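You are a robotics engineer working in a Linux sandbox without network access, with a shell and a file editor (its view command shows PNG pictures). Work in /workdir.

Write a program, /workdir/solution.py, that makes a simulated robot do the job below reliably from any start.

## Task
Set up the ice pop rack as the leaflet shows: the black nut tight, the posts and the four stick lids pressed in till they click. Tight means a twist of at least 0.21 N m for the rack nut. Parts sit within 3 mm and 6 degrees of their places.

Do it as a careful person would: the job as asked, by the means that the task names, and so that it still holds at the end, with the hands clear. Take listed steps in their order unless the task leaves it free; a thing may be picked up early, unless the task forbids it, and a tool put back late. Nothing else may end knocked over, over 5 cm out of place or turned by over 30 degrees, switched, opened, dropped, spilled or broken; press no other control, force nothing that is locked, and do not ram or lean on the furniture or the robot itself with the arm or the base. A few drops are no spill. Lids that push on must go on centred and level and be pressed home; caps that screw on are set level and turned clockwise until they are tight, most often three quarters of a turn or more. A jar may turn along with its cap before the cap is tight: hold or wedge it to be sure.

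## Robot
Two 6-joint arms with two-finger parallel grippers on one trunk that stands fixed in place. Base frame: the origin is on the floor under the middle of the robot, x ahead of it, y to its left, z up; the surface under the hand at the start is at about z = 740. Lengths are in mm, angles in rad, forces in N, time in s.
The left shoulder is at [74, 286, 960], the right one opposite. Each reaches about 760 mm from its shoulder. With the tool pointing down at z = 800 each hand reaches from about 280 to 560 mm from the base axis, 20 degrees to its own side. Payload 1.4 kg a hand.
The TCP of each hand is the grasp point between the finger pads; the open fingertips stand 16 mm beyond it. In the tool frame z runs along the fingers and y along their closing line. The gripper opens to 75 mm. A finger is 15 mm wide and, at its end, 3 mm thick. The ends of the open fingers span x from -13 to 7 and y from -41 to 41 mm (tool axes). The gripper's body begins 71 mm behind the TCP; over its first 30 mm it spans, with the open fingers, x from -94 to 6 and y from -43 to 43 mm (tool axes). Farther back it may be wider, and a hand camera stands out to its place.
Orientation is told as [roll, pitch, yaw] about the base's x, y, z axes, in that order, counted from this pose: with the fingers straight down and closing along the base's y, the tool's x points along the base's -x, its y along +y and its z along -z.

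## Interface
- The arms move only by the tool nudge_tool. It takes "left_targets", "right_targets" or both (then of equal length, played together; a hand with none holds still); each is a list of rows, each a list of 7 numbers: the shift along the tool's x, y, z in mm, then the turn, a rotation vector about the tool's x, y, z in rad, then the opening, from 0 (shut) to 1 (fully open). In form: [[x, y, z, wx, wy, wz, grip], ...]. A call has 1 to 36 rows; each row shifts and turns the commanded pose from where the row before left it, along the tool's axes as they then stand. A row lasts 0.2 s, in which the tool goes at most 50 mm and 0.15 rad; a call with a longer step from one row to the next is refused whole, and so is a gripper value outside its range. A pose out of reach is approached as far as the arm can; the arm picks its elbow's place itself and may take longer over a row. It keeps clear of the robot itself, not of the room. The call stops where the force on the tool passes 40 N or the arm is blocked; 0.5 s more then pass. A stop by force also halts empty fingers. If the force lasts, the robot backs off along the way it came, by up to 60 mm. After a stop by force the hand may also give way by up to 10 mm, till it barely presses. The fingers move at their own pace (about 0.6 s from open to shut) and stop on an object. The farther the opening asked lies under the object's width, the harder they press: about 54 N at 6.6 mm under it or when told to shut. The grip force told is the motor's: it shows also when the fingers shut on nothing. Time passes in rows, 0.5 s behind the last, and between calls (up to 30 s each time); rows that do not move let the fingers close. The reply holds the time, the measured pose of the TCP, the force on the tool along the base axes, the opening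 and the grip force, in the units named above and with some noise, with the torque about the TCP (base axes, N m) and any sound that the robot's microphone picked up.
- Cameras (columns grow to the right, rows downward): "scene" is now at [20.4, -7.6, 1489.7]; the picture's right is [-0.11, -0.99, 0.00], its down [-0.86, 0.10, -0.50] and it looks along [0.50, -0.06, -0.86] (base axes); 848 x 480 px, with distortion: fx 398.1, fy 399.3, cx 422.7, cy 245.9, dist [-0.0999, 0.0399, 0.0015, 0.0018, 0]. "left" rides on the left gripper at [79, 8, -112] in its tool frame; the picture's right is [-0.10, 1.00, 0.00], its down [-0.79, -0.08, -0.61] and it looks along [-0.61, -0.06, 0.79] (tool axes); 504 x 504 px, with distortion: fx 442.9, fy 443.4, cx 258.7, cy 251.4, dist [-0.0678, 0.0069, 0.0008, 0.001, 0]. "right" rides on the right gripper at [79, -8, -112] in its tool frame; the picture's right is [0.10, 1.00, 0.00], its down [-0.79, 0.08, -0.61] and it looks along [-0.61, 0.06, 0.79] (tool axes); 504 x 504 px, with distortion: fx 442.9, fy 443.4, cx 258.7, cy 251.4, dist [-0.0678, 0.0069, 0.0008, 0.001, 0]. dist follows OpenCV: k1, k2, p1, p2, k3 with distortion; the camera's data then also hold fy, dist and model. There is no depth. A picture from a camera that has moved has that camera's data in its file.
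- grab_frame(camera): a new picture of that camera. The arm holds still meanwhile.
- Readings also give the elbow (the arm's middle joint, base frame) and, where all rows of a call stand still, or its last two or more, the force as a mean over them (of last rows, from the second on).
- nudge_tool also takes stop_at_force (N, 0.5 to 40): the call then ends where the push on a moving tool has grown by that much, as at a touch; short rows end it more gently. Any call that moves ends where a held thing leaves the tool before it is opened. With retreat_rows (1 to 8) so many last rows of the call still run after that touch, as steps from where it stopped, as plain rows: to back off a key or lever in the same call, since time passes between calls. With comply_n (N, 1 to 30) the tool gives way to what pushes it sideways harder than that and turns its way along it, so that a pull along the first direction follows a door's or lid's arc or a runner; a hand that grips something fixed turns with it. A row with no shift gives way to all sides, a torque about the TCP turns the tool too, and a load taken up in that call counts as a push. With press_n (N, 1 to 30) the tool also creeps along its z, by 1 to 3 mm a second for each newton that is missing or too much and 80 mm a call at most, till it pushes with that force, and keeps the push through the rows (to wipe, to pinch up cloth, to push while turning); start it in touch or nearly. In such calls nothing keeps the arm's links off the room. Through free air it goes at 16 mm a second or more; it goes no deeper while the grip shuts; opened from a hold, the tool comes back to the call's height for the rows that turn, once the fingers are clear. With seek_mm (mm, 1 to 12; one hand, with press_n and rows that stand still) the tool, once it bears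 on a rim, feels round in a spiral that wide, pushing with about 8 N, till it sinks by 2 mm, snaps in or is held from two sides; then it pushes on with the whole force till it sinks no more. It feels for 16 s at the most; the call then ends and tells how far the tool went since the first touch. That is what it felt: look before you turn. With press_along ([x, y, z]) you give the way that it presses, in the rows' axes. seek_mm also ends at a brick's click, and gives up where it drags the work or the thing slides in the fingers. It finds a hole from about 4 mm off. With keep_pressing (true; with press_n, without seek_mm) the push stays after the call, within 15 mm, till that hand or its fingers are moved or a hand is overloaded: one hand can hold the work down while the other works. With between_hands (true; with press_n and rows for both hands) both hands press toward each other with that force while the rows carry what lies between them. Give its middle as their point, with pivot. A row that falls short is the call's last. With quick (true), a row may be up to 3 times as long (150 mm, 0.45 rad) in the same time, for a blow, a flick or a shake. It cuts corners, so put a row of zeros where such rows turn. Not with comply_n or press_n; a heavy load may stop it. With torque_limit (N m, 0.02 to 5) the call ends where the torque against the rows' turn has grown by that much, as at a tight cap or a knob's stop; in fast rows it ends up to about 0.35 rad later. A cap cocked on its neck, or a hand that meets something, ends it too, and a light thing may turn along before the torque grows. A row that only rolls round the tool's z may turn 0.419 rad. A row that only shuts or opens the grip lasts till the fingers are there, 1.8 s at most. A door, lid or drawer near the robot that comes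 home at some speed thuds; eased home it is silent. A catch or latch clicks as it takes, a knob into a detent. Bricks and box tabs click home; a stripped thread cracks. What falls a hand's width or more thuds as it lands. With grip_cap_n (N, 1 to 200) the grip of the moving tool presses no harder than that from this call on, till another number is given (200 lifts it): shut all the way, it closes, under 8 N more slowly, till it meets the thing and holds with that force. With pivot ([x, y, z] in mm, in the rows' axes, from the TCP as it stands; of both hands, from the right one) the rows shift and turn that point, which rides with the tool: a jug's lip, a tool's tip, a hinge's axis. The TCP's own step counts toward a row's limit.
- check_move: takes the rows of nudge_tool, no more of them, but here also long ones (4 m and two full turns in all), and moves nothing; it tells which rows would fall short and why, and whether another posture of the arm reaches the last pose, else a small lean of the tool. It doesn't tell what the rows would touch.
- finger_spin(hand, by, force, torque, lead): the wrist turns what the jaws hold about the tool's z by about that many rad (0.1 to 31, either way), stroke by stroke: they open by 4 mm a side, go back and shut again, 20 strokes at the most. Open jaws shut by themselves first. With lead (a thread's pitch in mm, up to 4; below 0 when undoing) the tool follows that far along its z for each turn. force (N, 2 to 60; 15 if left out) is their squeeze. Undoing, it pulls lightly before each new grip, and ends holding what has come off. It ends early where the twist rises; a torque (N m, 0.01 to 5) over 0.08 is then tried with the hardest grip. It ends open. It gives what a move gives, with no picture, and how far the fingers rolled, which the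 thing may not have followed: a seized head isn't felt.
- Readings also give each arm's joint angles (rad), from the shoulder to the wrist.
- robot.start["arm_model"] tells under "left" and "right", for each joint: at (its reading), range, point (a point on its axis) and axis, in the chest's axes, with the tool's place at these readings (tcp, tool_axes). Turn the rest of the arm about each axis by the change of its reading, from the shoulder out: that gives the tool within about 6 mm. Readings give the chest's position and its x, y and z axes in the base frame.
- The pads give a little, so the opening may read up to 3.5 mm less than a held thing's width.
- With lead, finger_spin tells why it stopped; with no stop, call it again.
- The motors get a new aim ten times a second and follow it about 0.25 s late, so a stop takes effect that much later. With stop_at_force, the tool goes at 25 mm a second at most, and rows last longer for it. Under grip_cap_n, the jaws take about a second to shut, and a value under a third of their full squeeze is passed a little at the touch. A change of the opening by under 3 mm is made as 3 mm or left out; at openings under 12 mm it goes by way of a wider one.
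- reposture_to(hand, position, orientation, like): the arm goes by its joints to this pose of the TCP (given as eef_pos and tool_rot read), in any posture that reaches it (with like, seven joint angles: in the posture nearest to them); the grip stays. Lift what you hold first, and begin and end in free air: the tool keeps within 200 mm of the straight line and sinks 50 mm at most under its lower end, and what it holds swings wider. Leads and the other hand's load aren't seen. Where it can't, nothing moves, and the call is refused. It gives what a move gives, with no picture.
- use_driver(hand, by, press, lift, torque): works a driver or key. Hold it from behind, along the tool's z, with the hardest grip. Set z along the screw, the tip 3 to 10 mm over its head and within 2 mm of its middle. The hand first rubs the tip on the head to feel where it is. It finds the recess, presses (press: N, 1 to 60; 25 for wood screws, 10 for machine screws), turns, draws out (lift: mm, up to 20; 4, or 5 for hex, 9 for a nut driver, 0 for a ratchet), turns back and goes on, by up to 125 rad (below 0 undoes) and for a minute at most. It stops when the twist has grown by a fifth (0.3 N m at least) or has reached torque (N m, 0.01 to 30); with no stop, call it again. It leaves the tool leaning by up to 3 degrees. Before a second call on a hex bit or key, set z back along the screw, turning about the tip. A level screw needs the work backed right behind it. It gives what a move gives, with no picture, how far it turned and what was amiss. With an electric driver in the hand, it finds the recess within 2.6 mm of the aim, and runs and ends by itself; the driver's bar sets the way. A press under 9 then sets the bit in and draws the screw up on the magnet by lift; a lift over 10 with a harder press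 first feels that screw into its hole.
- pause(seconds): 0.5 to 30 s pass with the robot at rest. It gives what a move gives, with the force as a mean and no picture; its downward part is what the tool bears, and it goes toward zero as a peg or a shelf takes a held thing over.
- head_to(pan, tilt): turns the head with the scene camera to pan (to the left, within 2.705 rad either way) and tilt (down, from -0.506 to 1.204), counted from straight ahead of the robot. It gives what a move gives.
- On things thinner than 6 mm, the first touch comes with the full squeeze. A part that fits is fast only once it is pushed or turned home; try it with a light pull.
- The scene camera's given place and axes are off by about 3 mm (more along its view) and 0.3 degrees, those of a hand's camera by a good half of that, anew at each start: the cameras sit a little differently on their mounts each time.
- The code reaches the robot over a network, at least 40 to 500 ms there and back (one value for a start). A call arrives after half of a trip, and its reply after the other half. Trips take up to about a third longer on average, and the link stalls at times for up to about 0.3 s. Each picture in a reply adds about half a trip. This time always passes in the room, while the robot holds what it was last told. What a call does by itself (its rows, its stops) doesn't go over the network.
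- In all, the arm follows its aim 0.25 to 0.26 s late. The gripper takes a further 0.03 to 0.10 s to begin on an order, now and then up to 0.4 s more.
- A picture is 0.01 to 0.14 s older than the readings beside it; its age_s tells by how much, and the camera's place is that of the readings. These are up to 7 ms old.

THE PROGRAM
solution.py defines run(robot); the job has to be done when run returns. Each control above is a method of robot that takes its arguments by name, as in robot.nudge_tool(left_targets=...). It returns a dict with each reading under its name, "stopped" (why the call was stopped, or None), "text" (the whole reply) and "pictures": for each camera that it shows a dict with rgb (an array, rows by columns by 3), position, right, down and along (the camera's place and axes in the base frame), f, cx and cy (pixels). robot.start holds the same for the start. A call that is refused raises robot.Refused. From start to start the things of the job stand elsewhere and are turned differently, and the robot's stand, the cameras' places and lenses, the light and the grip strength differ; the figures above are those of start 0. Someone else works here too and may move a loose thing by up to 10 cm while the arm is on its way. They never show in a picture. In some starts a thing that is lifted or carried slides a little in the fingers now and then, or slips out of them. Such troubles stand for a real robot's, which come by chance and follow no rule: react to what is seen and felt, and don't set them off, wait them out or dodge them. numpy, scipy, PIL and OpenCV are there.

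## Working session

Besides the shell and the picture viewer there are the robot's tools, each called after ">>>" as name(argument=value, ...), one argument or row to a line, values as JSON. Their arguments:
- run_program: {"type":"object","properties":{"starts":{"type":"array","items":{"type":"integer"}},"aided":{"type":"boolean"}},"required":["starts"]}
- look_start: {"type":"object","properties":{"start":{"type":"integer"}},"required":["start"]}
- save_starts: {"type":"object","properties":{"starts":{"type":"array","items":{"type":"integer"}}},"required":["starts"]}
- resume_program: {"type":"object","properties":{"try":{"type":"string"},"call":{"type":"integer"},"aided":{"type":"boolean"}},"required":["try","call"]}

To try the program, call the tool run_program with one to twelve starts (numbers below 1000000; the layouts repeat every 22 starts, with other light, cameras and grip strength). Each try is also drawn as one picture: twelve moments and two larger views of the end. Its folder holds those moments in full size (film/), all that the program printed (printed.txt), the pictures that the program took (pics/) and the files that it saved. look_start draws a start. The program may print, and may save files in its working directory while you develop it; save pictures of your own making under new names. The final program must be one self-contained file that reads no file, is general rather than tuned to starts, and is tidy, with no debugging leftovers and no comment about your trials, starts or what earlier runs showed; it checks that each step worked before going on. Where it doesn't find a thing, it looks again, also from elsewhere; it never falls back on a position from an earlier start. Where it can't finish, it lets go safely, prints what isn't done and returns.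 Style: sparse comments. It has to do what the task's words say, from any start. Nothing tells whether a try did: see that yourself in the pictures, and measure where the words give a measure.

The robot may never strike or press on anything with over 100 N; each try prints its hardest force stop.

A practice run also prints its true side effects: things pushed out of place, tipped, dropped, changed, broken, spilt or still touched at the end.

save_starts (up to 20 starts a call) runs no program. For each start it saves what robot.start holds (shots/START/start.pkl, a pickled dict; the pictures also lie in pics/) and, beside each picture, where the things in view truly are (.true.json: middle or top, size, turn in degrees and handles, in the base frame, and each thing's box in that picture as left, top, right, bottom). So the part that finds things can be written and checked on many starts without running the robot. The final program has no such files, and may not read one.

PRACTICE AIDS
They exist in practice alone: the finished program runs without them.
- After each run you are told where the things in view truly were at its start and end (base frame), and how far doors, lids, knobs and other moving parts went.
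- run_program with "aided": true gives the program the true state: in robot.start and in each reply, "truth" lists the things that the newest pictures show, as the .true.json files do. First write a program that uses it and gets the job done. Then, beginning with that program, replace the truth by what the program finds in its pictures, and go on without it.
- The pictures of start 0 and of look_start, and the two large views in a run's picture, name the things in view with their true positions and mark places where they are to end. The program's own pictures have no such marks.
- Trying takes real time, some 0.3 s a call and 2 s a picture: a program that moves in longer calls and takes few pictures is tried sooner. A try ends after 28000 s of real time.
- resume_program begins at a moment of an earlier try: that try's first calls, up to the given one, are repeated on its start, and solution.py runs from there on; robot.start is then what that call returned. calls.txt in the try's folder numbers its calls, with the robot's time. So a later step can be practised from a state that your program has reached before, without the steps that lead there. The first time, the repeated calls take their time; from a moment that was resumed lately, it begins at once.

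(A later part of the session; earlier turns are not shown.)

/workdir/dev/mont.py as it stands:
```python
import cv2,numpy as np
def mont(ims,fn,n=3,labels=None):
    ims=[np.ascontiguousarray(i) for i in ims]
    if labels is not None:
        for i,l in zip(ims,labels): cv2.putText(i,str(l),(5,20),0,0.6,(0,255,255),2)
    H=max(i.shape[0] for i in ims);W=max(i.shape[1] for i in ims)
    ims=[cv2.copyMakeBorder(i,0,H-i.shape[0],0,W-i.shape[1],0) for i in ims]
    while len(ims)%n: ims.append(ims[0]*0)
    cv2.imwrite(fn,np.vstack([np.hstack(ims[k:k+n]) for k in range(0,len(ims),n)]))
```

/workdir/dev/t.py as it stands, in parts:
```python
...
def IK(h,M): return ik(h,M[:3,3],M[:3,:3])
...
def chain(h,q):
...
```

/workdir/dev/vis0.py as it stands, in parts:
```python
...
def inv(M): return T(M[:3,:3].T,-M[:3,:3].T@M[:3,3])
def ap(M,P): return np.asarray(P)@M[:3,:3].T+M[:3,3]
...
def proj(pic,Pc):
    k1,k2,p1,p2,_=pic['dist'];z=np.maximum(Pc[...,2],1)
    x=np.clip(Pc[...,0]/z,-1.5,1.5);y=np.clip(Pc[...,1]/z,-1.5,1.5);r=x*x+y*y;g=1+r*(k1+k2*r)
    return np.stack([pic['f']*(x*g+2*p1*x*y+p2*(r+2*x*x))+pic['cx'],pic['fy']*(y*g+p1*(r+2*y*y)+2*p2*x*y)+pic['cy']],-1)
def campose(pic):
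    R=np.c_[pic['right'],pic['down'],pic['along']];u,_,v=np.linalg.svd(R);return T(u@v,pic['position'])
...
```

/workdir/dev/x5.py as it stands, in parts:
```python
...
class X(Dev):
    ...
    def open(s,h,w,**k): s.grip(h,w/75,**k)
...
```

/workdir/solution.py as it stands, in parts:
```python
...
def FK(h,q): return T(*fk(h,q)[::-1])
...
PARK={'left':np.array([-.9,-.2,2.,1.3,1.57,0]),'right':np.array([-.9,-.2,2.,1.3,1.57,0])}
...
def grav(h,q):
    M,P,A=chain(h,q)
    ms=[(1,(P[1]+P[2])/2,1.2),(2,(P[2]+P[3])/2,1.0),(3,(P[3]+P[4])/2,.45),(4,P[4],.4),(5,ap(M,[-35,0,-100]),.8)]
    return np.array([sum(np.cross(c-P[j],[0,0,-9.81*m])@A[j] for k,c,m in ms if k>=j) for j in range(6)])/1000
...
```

```bash
cd /workdir/dev; python - <<'EOF'
import pickle,numpy as np
from kin import *
np.set_printoptions(precision=2,suppress=True,linewidth=170)
E=[]
for st in (0,1):
    mv=pickle.load(open(f'../runs/009_start{st}/mv.pkl','rb'));prev={}
    for m in mv:
        h=m['h'];C,M=m['C'],m['M'];e=np.r_[C[:3,3]-M[:3,3],np.degrees(Rot.from_matrix(C[:3,:3]@M[:3,:3].T).as_rotvec())]
        F=np.array(m['r'][h+'_ft_force'])
        if h in prev and np.linalg.norm(F)<2.6 and np.linalg.norm(prev[h][2])<2.6:
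            d=C[:3,3]-prev[h][0][:3,3];E.append([*d,*e,*prev[h][1],st,h=='left',len(m['rows']),m['r']['time'],m['r'][h+'_grip_width']])
        prev[h]=C,e,F
E=np.array(E);d=E[:,:3];e=E[:,3:9];ep=E[:,9:15];n=np.linalg.norm(d,axis=1)
for lo,hi in ((-1,.01),(.01,2.2),(2.2,6),(6,60),(60,999)):
    k=(n>lo)&(n<=hi);print(lo,hi,k.sum(),'sd e',e[k].std(0),'sd change',(e-ep)[k].std(0))
k=(n<6)&(n>0)
for a in range(3):
    X=np.c_[d[k,a],ep[k,a],np.ones(k.sum())];c=np.linalg.lstsq(X,e[k,a],rcond=None)[0];print(a,c,(e[k,a]-X@c).std())
for r in E[:34]: print(r[:3],r[3:9],r[17:])
EOF
```

```text
-1 0.01 10 sd e [0.79 1.09 0.82 0.16 0.14 0.25] sd change [2.08 0.86 1.08 0.36 0.54 0.26]
0.01 2.2 30 sd e [1.08 0.85 1.07 0.23 0.28 0.12] sd change [0.5  0.48 1.   0.15 0.15 0.15]
2.2 6 30 sd e [1.42 1.34 1.37 0.47 0.33 0.2 ] sd change [0.63 0.5  0.88 0.14 0.15 0.15]
6 60 20 sd e [0.98 1.17 1.86 0.22 0.28 0.17] sd change [1.54 1.43 2.15 0.24 0.38 0.14]
60 999 30 sd e [1.21 1.19 1.54 0.26 0.3  0.18] sd change [1.26 1.79 1.62 0.23 0.21 0.24]
0 [0.04 0.88 0.25] 0.5449072450692886
1 [-0.    0.87 -0.02] 0.4815041970572096
2 [0.12 0.64 0.42] 0.8544383032589197
[ -2.41  -1.66 -64.89] [-1.4  -0.26 -0.01  0.27 -0.01 -0.03] [ 3.  12.8 40. ]
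[ 0.29 -0.18 -0.94] [-0.51  0.65  0.26 -0.15 -0.26  0.03] [ 1.  13.6 40. ]
[-2.01  1.71  0.02] [ 0.67  0.56  0.98  0.15 -0.2   0.04] [ 1.  14.4 40. ]
[ 2.   -0.81  3.34] [ 0.77 -0.15  1.82  0.29 -0.21  0.27] [ 1.  15.2 40. ]
[-0.43  1.64 -0.04] [ 0.34  0.39  0.68 -0.1  -0.22 -0.08] [ 1.  16.1 40. ]
[-1.7   0.35  0.28] [ 0.34  0.54  0.56  0.26 -0.    0.02] [ 1.  16.9 40. ]
[ 1.12 -0.53  0.95] [-0.13  0.31  0.21  0.17  0.32 -0.23] [ 1.  17.7 40. ]
[ 1.41 -0.35 -0.53] [ 0.77 -0.14 -0.21 -0.03 -0.1  -0.32] [ 1.  18.5 40. ]
[-1.33  1.46 -1.3 ] [ 0.54 -0.58 -0.81  0.02 -0.05 -0.28] [ 1.  19.3 40. ]
[-1.72  2.38 -1.69] [-0.38 -0.   -0.8   0.29 -0.2  -0.27] [ 1.  20.2 40. ]
[2.06 0.25 0.46] [ 0.57 -0.05 -0.04 -0.04 -0.09  0.06] [ 1. 21. 40.]
[ 1.63 -1.88 -2.03] [ 1.   -0.63 -0.07  0.05 -0.02  0.26] [ 1.  21.8 40. ]
[-1.23  2.33 -1.88] [ 1.17 -0.1  -0.15  0.32 -0.21  0.15] [ 1.  22.6 40. ]
[  2.26  -5.39 -41.37] [ 1.23 -1.2  -0.12 -0.12  0.26  0.11] [ 2.  23.6 40. ]
[-0.1  -1.33  0.05] [ 0.43 -1.23  1.03 -0.28  0.34  0.15] [ 1.  24.4 40. ]
[0. 0. 0.] [-0.07 -0.73  0.63  0.01 -0.06  0.23] [ 1.  25.5 16.6]
[-0.99  0.52 30.59] [ 2.24 -1.41  0.72  0.19 -0.13  0.3 ] [ 3.  26.7 16.6]
[ 3.39 -0.81 89.83] [ 2.33  1.99  1.45 -0.18 -0.2   0.06] [ 4.  28.1 16.6]
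[ 0.7  -0.03 -3.17] [ 1.41 -1.35 -0.23 -0.3  -0.16 -0.27] [ 1.  32.8 16.6]
[-0.6   0.59  2.13] [ 3.12 -1.86  1.2  -0.29 -0.45  0.07] [ 1.  33.6 16.6]
[ 0.78 -0.06 -7.96] [ 1.4  -1.62 -0.56 -0.15 -0.27 -0.05] [ 2.  34.8 16.6]
[ 0.19 -0.01 -1.99] [ 1.19 -1.63 -1.05 -0.15 -0.27 -0.05] [ 1.  35.7 16.6]
[ 0.19 -0.01 -1.99] [ 1.37 -1.45 -1.24 -0.15 -0.27 -0.05] [ 1.  36.7 16.6]
[ 0.19 -0.01 -1.99] [ 1.26 -0.96 -0.73 -0.11 -0.22 -0.05] [ 1.  37.5 16.6]
[ 0.19 -0.01 -1.99] [ 1.45 -1.47 -0.32 -0.18 -0.31 -0.05] [ 1.  38.3 16.6]
[0. 0. 0.] [ 1.19 -0.56 -0.57 -0.04 -0.13  0.18] [ 1.  45.9 39.6]
[-1.77  0.98 43.94] [ 1.52 -0.48  0.47  0.16 -0.34  0.28] [ 2.  46.9 39.6]
[ 0.64  0.02 65.9 ] [-0.44  0.74 -0.13 -0.09 -0.02 -0.02] [ 3.  48.3 39.6]
[-214.84  155.76   42.76] [ 0.52  0.29 -2.26 -0.17  0.15 -0.14] [ 8.  50.5 39.6]
[-28.17 260.73  -2.51] [ 0.15  0.52  0.12 -0.13  0.05  0.26] [15.  54.1 39.6]
[ -0.4    0.98 -68.68] [-1.18  0.3  -2.79 -0.05 -0.06  0.05] [ 3.  61.8 40. ]
[ -0.19  -0.23 -47.06] [ 0.23  0.38 -2.65 -0.13 -0.07 -0.02] [ 2.  62.8 40. ]
[1.36 0.12 0.14] [ 0.09  0.69 -0.81 -0.11 -0.14 -0.09] [ 1.  63.6 40. ]
[0. 0. 0.] [-0.11  0.79 -0.71 -0.11 -0.14 -0.09] [ 1.  64.6 16.8]
```

```bash
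cd /workdir/dev; python - <<'EOF'
import pickle,numpy as np
from t import *
X=[];Y=[]
for st in (0,1):
    for m in pickle.load(open(f'../runs/009_start{st}/mv.pkl','rb')):
        h=m['h'];qc=IK(h,m['C']);qm=IK(h,m['M']);F=np.array(m['r'][h+'_ft_force']);Tq=np.array(m['r'][h+'_torque'])
        if np.linalg.norm(F)<5 or m['r']['time']>120: continue
        M,P,A=chain(h,qm);tau=np.array([A[j]@(np.cross(M[:3,3]-P[j],F)/1000+Tq) for j in range(6)])
        X.append(tau);Y.append(np.degrees(qc-qm))
X=np.array(X);Y=np.array(Y)
for j in range(6):
    c=np.polyfit(X[:,j],Y[:,j],1);print(j,'deg/Nm',c,'res',(Y[:,j]-np.polyval(c,X[:,j])).std(),'range',X[:,j].min(),X[:,j].max())
EOF
```

```text
0 deg/Nm [-0.13  0.06] res 0.08751800625160705 range -0.6438299999999997 0.74156
1 deg/Nm [-0.14  0.05] res 0.18625053977139192 range -6.689614310897471 -1.2613896936965803
2 deg/Nm [-0.1 -0. ] res 0.1879372839882223 range -3.391815532350379 0.7501668402257132
3 deg/Nm [-3.69 -0.03] res 1.233004782315225 range -0.897234066178793 0.758725410654484
4 deg/Nm [-0.27  0.16] res 0.20349345097623542 range -0.22869034834828994 0.1023633287180844
5 deg/Nm [-1.42  0.08] res 0.15334988901568955 range -0.15089084256421104 0.14081159688487432
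```

```bash
cd /workdir
cd dev; python - <<'EOF'
import pickle,cv2,numpy as np
from vis0 import *
from mont import *
ims=[]
for s in (6,11,15,19,0,7):
    d=pickle.load(open(f'../shots/{s}/start.pkl','rb'));p=d['pictures']['scene'];C=campose(p);im=np.ascontiguousarray(p['rgb'][...,::-1]);print(s,C[:3,3],im.shape)
    for z,x1,y1,c in ((890,140,360,(0,0,255)),):
        P=np.array([[x1,y,z] for y in np.linspace(-y1,y1,30)]+[[x,y,z] for x in np.linspace(-100,x1,10) for y in (-y1,y1)])
        for u,v in proj(p,ap(inv(C),P)): cv2.circle(im,(int(u),int(v)),1,c,-1)
    ims.append(im)
mont(ims,'a.png',2)
EOF
```

```text
6 [-1677.2 -1023.6  1700.4] (480, 848, 3)
11 [ -683.  -1668.1  1951.5] (480, 848, 3)
15 [-1680.7  -593.3  1847.5] (480, 848, 3)
19 [-3264.2 -1378.   1850.4] (480, 848, 3)
0 [  20.4   -7.6 1489.7] (480, 848, 3)
7 [  15.    -6.9 1484.5] (480, 848, 3)
```

View /workdir/dev/a.png

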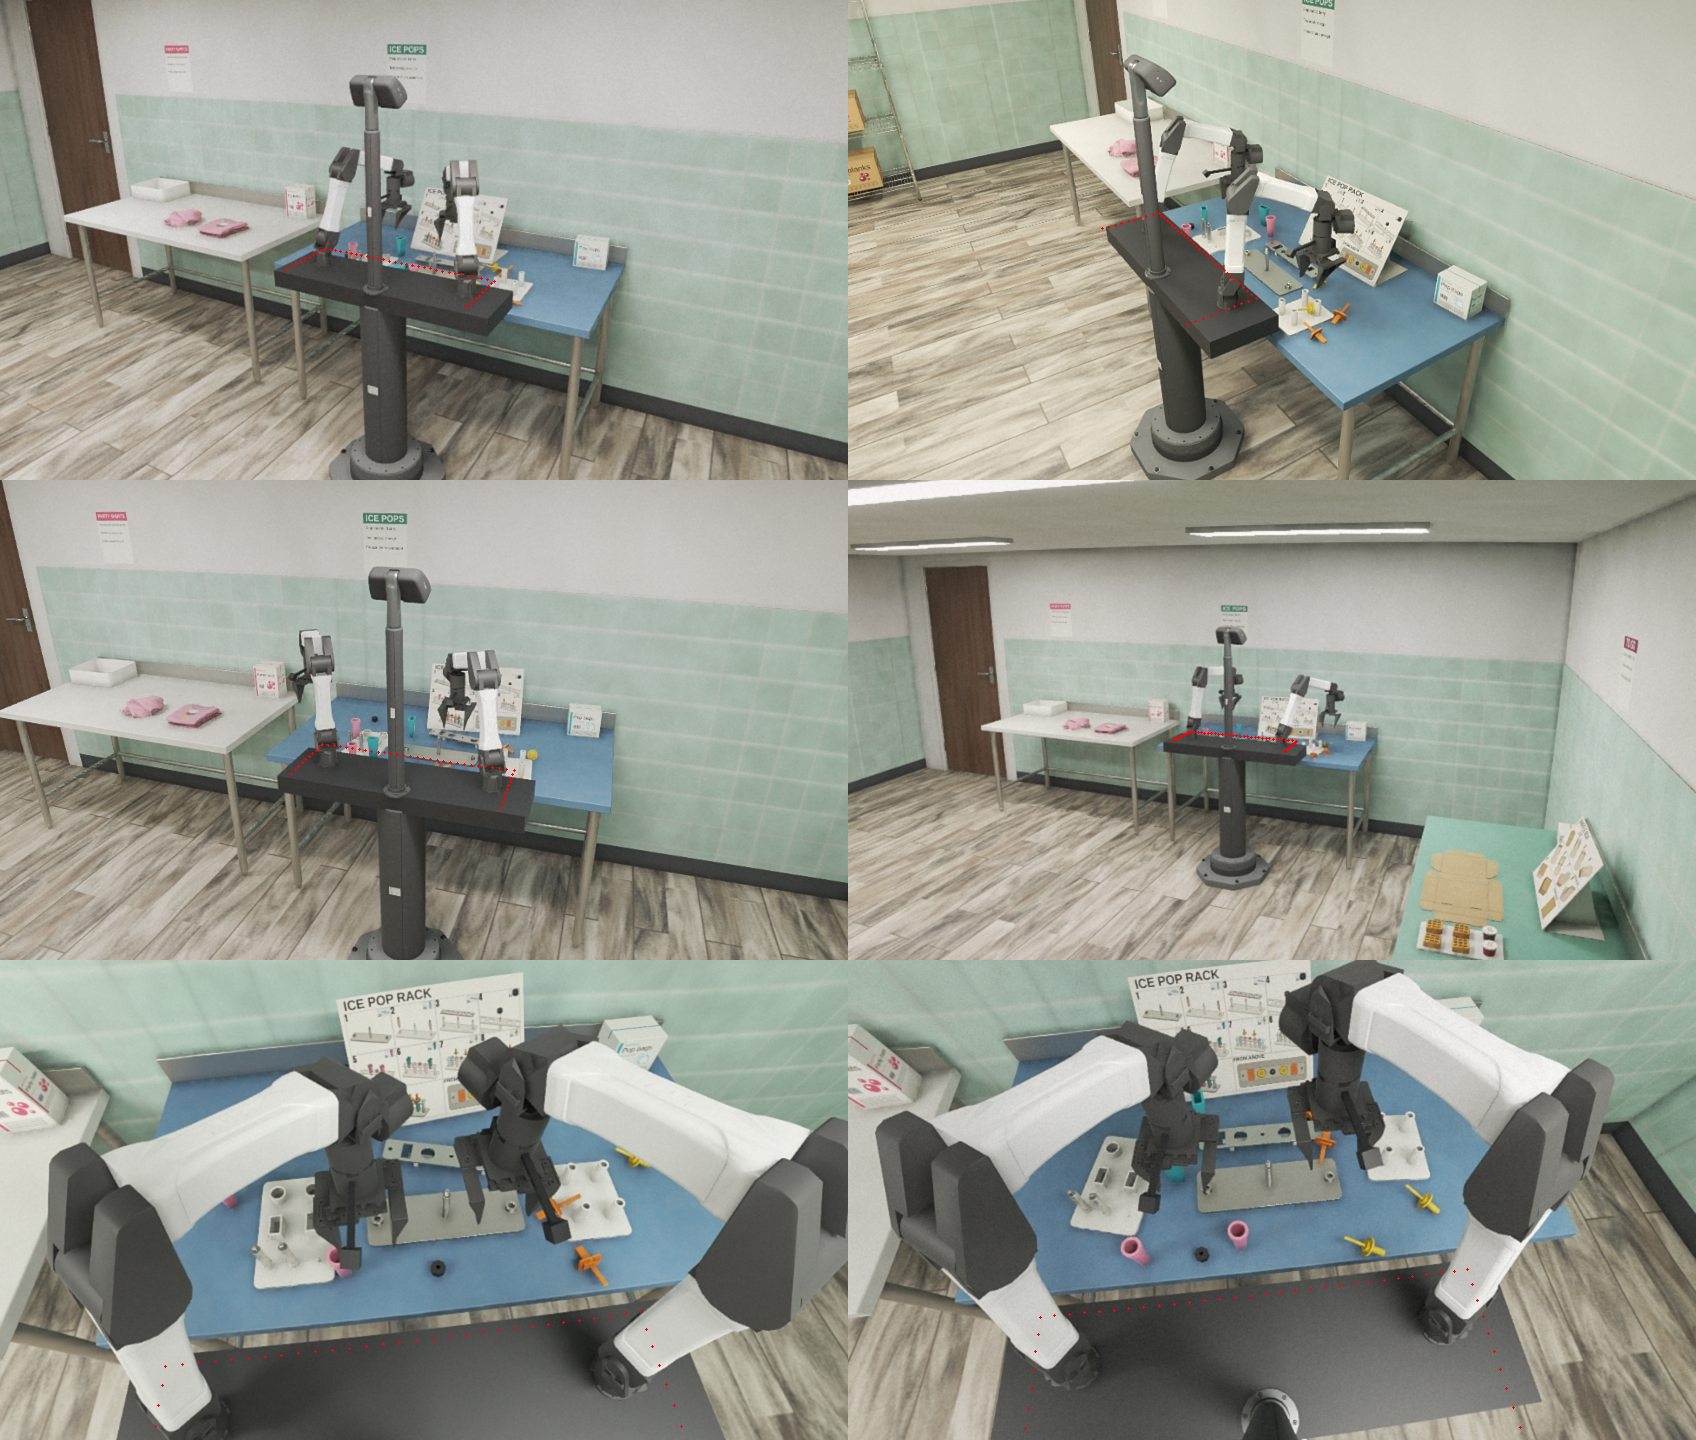

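```bash
cd /workdir/dev; python - <<'EOF'
import pickle,cv2,numpy as np
from vis0 import *
from scipy.optimize import least_squares
P={s:pickle.load(open(f'../shots/{s}/start.pkl','rb'))['pictures']['scene'] for s in (6,11,15,7,0)}
obs={'fr':[(6,513,290),(11,429,315),(15,535,302),(7,654,312)],'br':[(6,487,317),(11,362,342),(15,526,335),(7,692,443)],'bl':[(6,275,268),(11,260,233),(15,279,293)],'frb':[(6,513,305),(11,429,333)],
 'tfr':[(6,589,326),(11,498,402),(15,611,322)],'tbr':[(6,624,266),(11,653,318),(15,614,250)]}
for k,o in obs.items():
    r=least_squares(lambda X:np.concatenate([proj(P[s],ap(inv(campose(P[s])),X))-[u,v] for s,u,v in o]),[100,0,800]);print(k,r.x,r.fun)
def hit(s,u,v,z):
    r=least_squares(lambda X:proj(P[s],ap(inv(campose(P[s])),[*X,z]))-[u,v],[300,0]);return r.x
print('table',[hit(0,u,v,740) for u,v in((100,386),(175,120),(400,352))],[hit(7,u,v,740) for u,v in((110,340),(172,113),(726,275))], 'plat',hit(0,300,382,835),hit(7,400,328,835))
EOF
```

```text
fr [ 138.47 -437.72  866.65] [ 2.08  1.61 -7.52  1.98  1.2  -1.66 -0.27 -3.54]
br [ -75.49 -427.26  857.3 ] [ 2.24  1.3  -3.77  0.19 -2.26 -0.5   0.72 -1.82]
bl [-56.34 442.3  847.98] [ 3.42  3.15 -1.21 -5.58 -1.06  1.88]
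frb [ 173.36 -425.97  790.98] [ 1.05  2.08 -0.37 -2.05]
tfr [ 225.2  -705.37  737.74] [  5.84   5.14  -0.65 -13.68   1.47   9.8 ]
tbr [ 948.78 -701.21  715.87] [ 4.29  2.03 -0.72 -6.36 -0.72  5.51]
table [array([218.35, 589.22]), array([940.22, 591.75]), array([226.92,  12.16])] [array([224.84, 641.31]), array([880.  , 634.82]), array([ 217.44, -728.48])] plat [168.88 175.05] [166.36  16.84]
```

```bash
mkdir -p /workdir/src; cd /workdir
cat > src/a_geometry.py <<'EOF'
"""Sets up the ice pop rack: posts, plate, nut, molds and lids, in the leaflet's order.

The hand cameras find the parts by fitting their shapes to edges; the same fits calibrate the arms.
Lengths are in mm, angles in rad, poses are 4 x 4 matrices.
"""

import heapq
from collections import namedtuple
from functools import cached_property

import cv2
import numpy as np
from scipy.spatial.transform import Rotation

TABLE = 740.0
DOWN = np.diag([-1.0, 1.0, -1.0, 1.0])
X, Y, Z = range(3)
rad = np.radians
norm = np.linalg.norm


class Setback(Exception):
    """A step did not work and has to be planned again."""


# ---------------------------------------------------------------- poses


def identity(shape):
    return np.broadcast_to(np.eye(4), shape + (4, 4)).copy()


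def spin(axis, angle):
    m = identity(np.shape(angle))
    i, j = (axis + 1) % 3, (axis + 2) % 3
    m[..., i, i] = m[..., j, j] = np.cos(angle)
    m[..., j, i] = np.sin(angle)
    m[..., i, j] = -m[..., j, i]
    return m


def shift(x=0.0, y=0.0, z=0.0):
    m = identity(np.broadcast(x, y, z).shape)
    m[..., X, 3], m[..., Y, 3], m[..., Z, 3] = x, y, z
    return m


def inv(m):
    out = identity(m.shape[:-2])
    out[..., :3, :3] = np.swapaxes(m[..., :3, :3], -1, -2)
    out[..., :3, 3:] = -out[..., :3, :3] @ m[..., :3, 3:]
    return out


def apply(m, points):
    if np.ndim(points) == 1:
        return m[..., :3, :3] @ points + m[..., :3, 3]
    return points @ np.swapaxes(m[..., :3, :3], -1, -2) + m[..., None, :3, 3]


def twist(v):
    """The pose with shift v[:3] and rotation vector v[3:]."""
    v = np.array(v, float)
    m = identity(v.shape[:-1])
    m[..., :3, :3] = Rotation.from_rotvec(v[..., 3:]).as_matrix()
    m[..., :3, 3] = v[..., :3]
    return m


def untwist(m):
    return np.concatenate([m[..., :3, 3], Rotation.from_matrix(m[..., :3, :3]).as_rotvec()], -1)


def apart(a, b):
    """Distance and angle between two poses."""
    v = untwist(inv(a) @ b)
    return norm(v[..., :3], axis=-1), norm(v[..., 3:], axis=-1)


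def about(point, m):
    return shift(*point) @ m @ shift(*-np.asarray(point))


def unit(v):
    return v / (norm(v, axis=-1, keepdims=True) + 1e-9)


def align(a, b):
    """The least turn that takes the direction a to b."""
    axis = np.cross(a, b)
    return twist([0, 0, 0, *unit(axis) * np.arctan2(norm(axis), np.dot(a, b))])


def heading(m):
    return np.arctan2(m[Y, X], m[X, X])


def lean(m):
    return np.arccos(np.clip(m[..., Z, Z], -1, 1))


def lattice(*axes):
    return [a.ravel() for a in np.meshgrid(*axes, indexing="ij")]


# ---------------------------------------------------------------- arm kinematics

UPPER_ARM, FOREARM, ELBOW_BEND, WRIST_DROP = 264.0, np.hypot(245, 60), np.arctan2(60, 245), 74.0
WRIST = np.array([-44.0, 0.0, -166.3])
JOINT_AXES = (Z, Y, Y, Y, X, Z)
LOW = np.array([-2.2, -1.2, ELBOW_BEND + 0.12, -1.535, 0.035, -2.059])
HIGH = np.array([1.9, 2.059, 2.9, 1.535, 3.106, 2.059])


def shoulder(side):
    return np.array([60.0, 300.0 * side, 960.0])


def chain(side, q):
    """The frames of the six joints and of the tool."""
    q = np.moveaxis(q, -1, 0)
    links = (
        spin(Z, -side * q[0]),
        shift(x=20) @ spin(Y, q[1]),
        shift(z=UPPER_ARM) @ spin(Y, q[2] - np.pi / 2),
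        shift(245, 0, 60) @ spin(Y, q[3] - np.pi / 2),
        shift(z=-WRIST_DROP) @ spin(X, side * (q[4] - np.pi / 2)),
        spin(Z, side * q[5]),
        DOWN @ shift(*-WRIST),
    )
    frames = [shift(*shoulder(side))]
    for link in links:
        frames.append(frames[-1] @ link)
    return np.stack(frames[1:], -3)


def joint_lines(side, frames):
    signs = (-side, 1, 1, 1, side, side)
    axes = np.stack([signs[j] * frames[..., j, :3, a] for j, a in enumerate(JOINT_AXES)], -2)
    return frames[..., :6, :3, 3], axes


def solve(side, pose):
    """Joint angles for tool poses; a pose out of reach gets an elbow angle under its range."""
    w = apply(pose, WRIST) - shoulder(side)
    azimuth = np.arctan2(w[..., Y], w[..., X])
    m = spin(Z, -azimuth) @ pose @ DOWN
    pitch = np.arctan2(m[..., 0, 2], m[..., 2, 2])
    roll = np.arcsin(np.clip(-m[..., 1, 2], -1, 1))
    yaw = np.arctan2(m[..., 1, 0], m[..., 1, 1])
    x = np.hypot(w[..., X], w[..., Y]) - 20 + WRIST_DROP * np.sin(pitch)
    z = w[..., Z] + WRIST_DROP * np.cos(pitch)
    cosine = (x * x + z * z - UPPER_ARM**2 - FOREARM**2) / (2 * UPPER_ARM * FOREARM)
    elbow = np.arccos(np.clip(cosine, -1, 1))
    q2 = np.arctan2(x, z) - np.arctan2(FOREARM * np.sin(elbow), UPPER_ARM + FOREARM * np.cos(elbow))
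    q3 = elbow + ELBOW_BEND - (cosine > 1)
    q4 = (pitch - q2 - q3) % (2 * np.pi) - np.pi
    return np.stack([-side * azimuth, q2, q3, q4, np.pi / 2 + side * roll, side * yaw], -1)


def slack(q):
    return np.minimum(q - LOW, HIGH - q).min(-1)


def gravity_torques(side, q):
    """What the links' weight puts on the joints, in N m."""
    frames = chain(side, q)
    p, axes = joint_lines(side, frames)
    hand = apply(frames[..., 6, :, :], np.array([-35.0, 0, -100]))
    centres = [(p[..., j, :] + p[..., j + 1, :]) / 2 for j in (1, 2, 3)] + [p[..., 4, :], hand]
    torques = np.zeros(np.shape(q))
    for j, (centre, mass) in enumerate(zip(centres, (1.2, 1.0, 0.45, 0.4, 0.8)), 2):
        moment = np.cross(centre[..., None, :] - p, [0, 0, -0.00981 * mass])
        torques[..., :j] += (moment * axes).sum(-1)[..., :j]
    return torques


EOF
cat > src/b_shapes.py <<'EOF'
# ---------------------------------------------------------------- shapes

RING = 24

# A prism or cone along z; a section is a radius or (half length, half width, corner radius).
Block = namedtuple("Block", "z0 z1 section top x y hole", defaults=(None, 0.0, 0.0, False))


def half_sizes(section):
    return np.array((section,) * 3 if np.isscalar(section) else section, float)


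def ring(section):
    a, b, r = half_sizes(section)
    n = RING // 4
    if a == b == r:
        t, a, b, r = (np.arange(n) + 0.5) / n * np.pi / 2, *[r * 1.005] * 3
    else:
        t = np.linspace(0, np.pi / 2, n)
    quarter = np.c_[a - r + r * np.cos(t), b - r + r * np.sin(t)]
    return np.vstack([quarter, quarter[::-1] * [-1, 1], -quarter, quarter[::-1] * [1, -1]])


def moved(blocks, x, z):
    return [b._replace(z0=b.z0 + z, z1=b.z1 + z, x=b.x + x) for b in blocks]


def hole(z0, z1, section, x=0.0, y=0.0):
    return Block(z0, z1, section, None, x, y, True)


def tube(z0, z1, outer, inner, x=0.0, y=0.0):
    return [Block(z0, z1, outer, None, x, y), hole(z0, z1, inner, x, y)]


Outline = namedtuple("Outline", "points tangents middles weights")


class Shape:
    def __init__(self, blocks):
        self.blocks = blocks
        self.holes = np.array([b.hole for b in blocks])
        self.rings = np.array([
            [np.c_[ring(section) + (b.x, b.y), np.full(RING, z)]
             for z, section in ((b.z0, b.section), (b.z1, b.top or b.section))]
            for b in blocks
        ])
        low, high = self.rings[:, 0], self.rings[:, 1]
        sides = unit(np.cross(np.roll(low + high, -1, 1) - low - high, high - low))
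        caps = np.broadcast_to([[0, 0, -1.0], [0, 0, 1.0]], (len(blocks), 2, 3))
        self.normals = np.concatenate([sides, caps], 1)
        self.offsets = np.c_[(sides * low).sum(-1), -low[:, 0, Z], high[:, 0, Z]]
        self.middles = self.rings.mean((1, 2))
        self.radii = norm(self.rings - self.middles[:, None, None], axis=-1).max((1, 2))
        self.hulls = self.rings[~self.holes].reshape(-1, 2 * RING, 3)
        self.corners = self.hulls.reshape(-1, 3)
        self.middle = (self.corners.min(0) + self.corners.max(0)) / 2
        self.radius = norm(self.corners - self.middle, axis=1).max()

    def hides(self, points, eye):
        """Which points the shape hides from the eye."""
        rays = eye - points
        to_middle = self.middles - points[:, None]
        along = np.maximum(np.einsum("nsk,nk->ns", to_middle, unit(rays)), 0)
        n, s = np.nonzero(((to_middle**2).sum(-1) - along**2 < self.radii**2) & ~self.holes)
        height = np.einsum("mfk,mk->mf", self.normals[s], points[n]) - self.offsets[s] + 0.1
        slope = np.einsum("mfk,mk->mf", self.normals[s], rays[n])
        t = -height / np.where(np.abs(slope) < 1e-9, 1e-9, slope)
        enters = np.where(slope < 0, t, 0).max(1, initial=0)
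        hidden = np.zeros(len(points), bool)
        hidden[n[enters < np.where(slope < 0, 1, t).min(1, initial=1)]] = True
        return hidden

    def outline(self, eye, step):
        """Points on the edges that face the eye, step rad apart; creases weigh less than contours."""
        front = self.normals @ eye > self.offsets
        sides, caps, solid = front[:, None, :RING], front[:, RING:, None], ~self.holes[:, None, None]
        rims = np.where(solid, np.where(sides & caps, 0.4, sides | caps), 0.7 * caps)
        uprights = (sides != np.roll(sides, 1, -1)) & solid
        weights = np.concatenate([rims, uprights], 1)
        starts = np.concatenate([self.rings, self.rings[:, :1]], 1)[weights > 0]
        ends = np.concatenate([np.roll(self.rings, -1, 2), self.rings[:, 1:]], 1)[weights > 0]
        lengths = norm(unit(starts - eye) - unit(ends - eye), axis=1)
        total = np.cumsum(lengths)
        marks = np.arange(step / 2, total[-1], step)
        e = np.searchsorted(total, marks)
        points = ends[e] + (starts - ends)[e] * ((total[e] - marks) / lengths[e])[:, None]
        block = np.nonzero(weights)[0][e]
        middles = np.where(self.holes[block, None], 2 * points - self.rings[block, 1].mean(1), self.middles[block])
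        return Outline(points, unit(ends - starts)[e], middles, weights[weights > 0][e])

    @cached_property
    def slices(self):
        """The blocks cut into short pieces."""
        pieces = []
        for low, high in self.rings[~self.holes]:
            cuts = np.linspace(low, high, int((high[0, Z] - low[0, Z]) / 9) + 2)
            pieces += [np.vstack(pair) for pair in zip(cuts, cuts[1:])]
        return np.array(pieces)

    @cached_property
    def balls(self):
        """Small balls (x, y, z, radius) on the skin."""
        points = []
        for piece in self.slices.reshape(-1, RING, 3):
            for a, b in zip(piece, np.roll(piece, -1, 0)):
                points += list(np.linspace(a, b, int(norm(b - a) / 8) + 1, endpoint=False))
        points = np.array(points)
        points = points[np.unique(np.round(points / 10), axis=0, return_index=True)[1]]
        return np.c_[points, np.full(len(points), 1.0)]


BOTH = (-1, 1)
POST_X, ROUND_X, FLAT_X = 142.0, 54.0, 103.0
BOARD = 7.7
HOLDERS = ((0.0, -80.0), (-50.0, -80.0))

SHAPES = {kind: Shape(blocks) for kind, blocks in {
    "base": [Block(0, BOARD, (165, 55, 14.4)), Block(BOARD, 88, 7.7), Block(88, 106, 3.9)]
    + [b for s in BOTH for b in tube(BOARD, 21, 12, 6.4, s * POST_X)],
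    "plate": tube(0, 5, (156, 28, 8.7), 4.5) + [
        hole(0, 5, section, s * x) for s in BOTH
        for x, section in ((POST_X, 4.9), (ROUND_X, 16.5), (FLAT_X, (11.5, 20.3, 0.3)))],
    "plate rest": [Block(0, 5, (100, 6, 0.3))] + [Block(0, 14, (5, 28, 0.3), x=80 * s) for s in BOTH],
    "mold board": [Block(0, BOARD, (80, 125, 12.4))]
    + [b for s in BOTH for b in tube(BOARD, 29.6, 19, 15.8, 39 * s, 79.2)]
    + [b for s in BOTH for b in tube(BOARD, 29.6, (14, 23, 0.3), (10, 19, 0.3), 38 * s)]
    + [b for at in HOLDERS for b in tube(BOARD, 19.5, 9.5, 6.5, *at)],
    "lid board": [Block(0, BOARD, (75, 95, 12))]
    + [b for s in BOTH for t in BOTH for b in tube(BOARD, 66, 10.9, 6.3, 36 * s, 48 * t)],
    "post": [Block(0, 11, 5.9), Block(11, 78, 8.8), Block(78, 87.5, 4.4)],
    "nut": tube(0, 22, 14.4, 4.3),
    "round mold": [Block(0, 76, 12.3, 16.5), *tube(76, 88, 20, 14.2)],
    "flat mold": [Block(0, 76, (8, 16.4, 3.5), (11.4, 19.6, 3.5)), *tube(76, 88, (15, 23, 5), (9, 17.4, 1))],
    "round lid": [Block(-50, 1.3, 3.1), Block(1.3, 7.2, 13), Block(7.2, 11, 21), Block(11, 50, 7)],
    "flat lid": [Block(-50, 1.3, (1.5, 5.2, 1)), Block(1.3, 7.2, (8, 17, 0.6)),
                 Block(7.2, 11, (16, 25, 6.8)), Block(11, 50, (3.3, 9.2, 2))],
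}.items()}

# A finger from its tip back: z, x of its back edge, thickness. Its front edge is at x = 8.
FINGER = np.array([(16, -7, 3), (10, -13, 4.5), (0, -22, 7), (-20, -40, 12.5), (-38, -65, 18), (-50, -100, 22),
                   (-62, -100, 26)], float)


def finger_balls():
    balls = []
    for z in (14.5, 10, 4, -3, -12, -23, -36, -51):
        back, thickness = (np.interp(-z, -FINGER[:, 0], FINGER[:, k]) for k in (1, 2))
        r = thickness / 2
        count = int((8 - back) / max(7, 2 * r)) + 2
        balls += [(x, r, z, r) for x in np.linspace(back + r, 8 - r, count)]
    return np.array(balls)


FINGER_BALLS = finger_balls()
HAND_BALLS = np.array(
    [(x, y, -74, 12) for x in (-84, -63, -42, -21, -1) for y in (-35, -12, 12, 35)]
    + [(-44, 0, z, 31) for z in (-112, -140, -170)] + [(-80, y, -98, 15) for y in (-18, 18)]
    + [(x, 0, -122, 9) for x in (0, 20, 40, 60)] + [(88, y, -122, 17) for y in (-8, 8)], float)
ARM_BALLS = ((2, (150, 0, 55), 34), (2, (200, 0, 60), 34), (3, (0, 0, 0), 42), (3, (66, 0, -WRIST_DROP), 36))


def hand_balls(width):
    finger = FINGER_BALLS + [0, width / 2, 0, 0]
    return np.vstack([finger, finger * [1, -1, 1, 1], HAND_BALLS])


def carry(pose, balls):
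    points = apply(pose, balls[:, :3])
    return np.concatenate([points, np.broadcast_to(balls[:, 3:], points.shape[:-1] + (1,))], -1)


EOF
cat > dev/build.sh <<'EOF'
cd /workdir; cat src/[a-z]_*.py $@ > solution.py; python -c "import solution" ; wc -l solution.py; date
EOF
sh dev/build.sh; cd dev; python - <<'EOF'
import sys,pickle;sys.path.insert(0,'..')
from solution import *
import kin,t as old
from vis0 import proj,campose
from mont import mont
q=np.array([.3,.2,1.5,.4,1.2,.7])
for h,s in (('left',1),('right',-1)):
    print(np.abs(chain(s,q)[6]-old.FK(h,q)).max(),solve(s,chain(s,q)[6])-q,gravity_torques(s,q)-old.grav(h,q))
print({k:len(s.balls) for k,s in SHAPES.items()},len(FINGER_BALLS),chain(1,old.PARK['left'])[6][:3,3])
L=pickle.load(open('../runs/006_start0/log.pkl','rb'));L1=pickle.load(open('../runs/006_start1/log.pkl','rb'));ims=[]
for l in [L[i] for i in (0,5,7,22,27,29)]+[L1[i] for i in (0,7,22,29,27,5)]:
    h=l['hand'];E=inv(old.FK(h,np.delete(l['q'],2)))@campose(l['pic']);w=l['r'][h+'_grip_width']
    im=(255*(l['pic']['rgb'][...,::-1]/255.)**.7).astype(np.uint8).copy()
    for s in BOTH:
        P=np.array([[(x,s*(w/2+y),z) for x in (8,b) for y in (0,t)] for z,b,t in FINGER])
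        for k in range(4): cv2.polylines(im,[np.int32(proj(l['pic'],apply(inv(E),P[:,k])))],False,[(0,0,255),(0,255,0),(255,0,0),(0,255,255)][k])
    ims.append(im[150:])
mont(ims,'a.png',4)
EOF
```

```text
349 solution.py
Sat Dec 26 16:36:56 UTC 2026
0.0 [ 0.  0.  0. -0.  0.  0.] [ 0. -0. -0. -0.  0. -0.]
0.0 [ 0.  0.  0. -0.  0.  0.] [ 0. -0. -0. -0.  0. -0.]
{'base': 239, 'plate': 76, 'plate rest': 68, 'mold board': 366, 'lid board': 352, 'post': 72, 'nut': 24, 'round mold': 92, 'flat mold': 134, 'round lid': 50, 'flat lid': 67} 42 [175.6  445.46 979.58]
```

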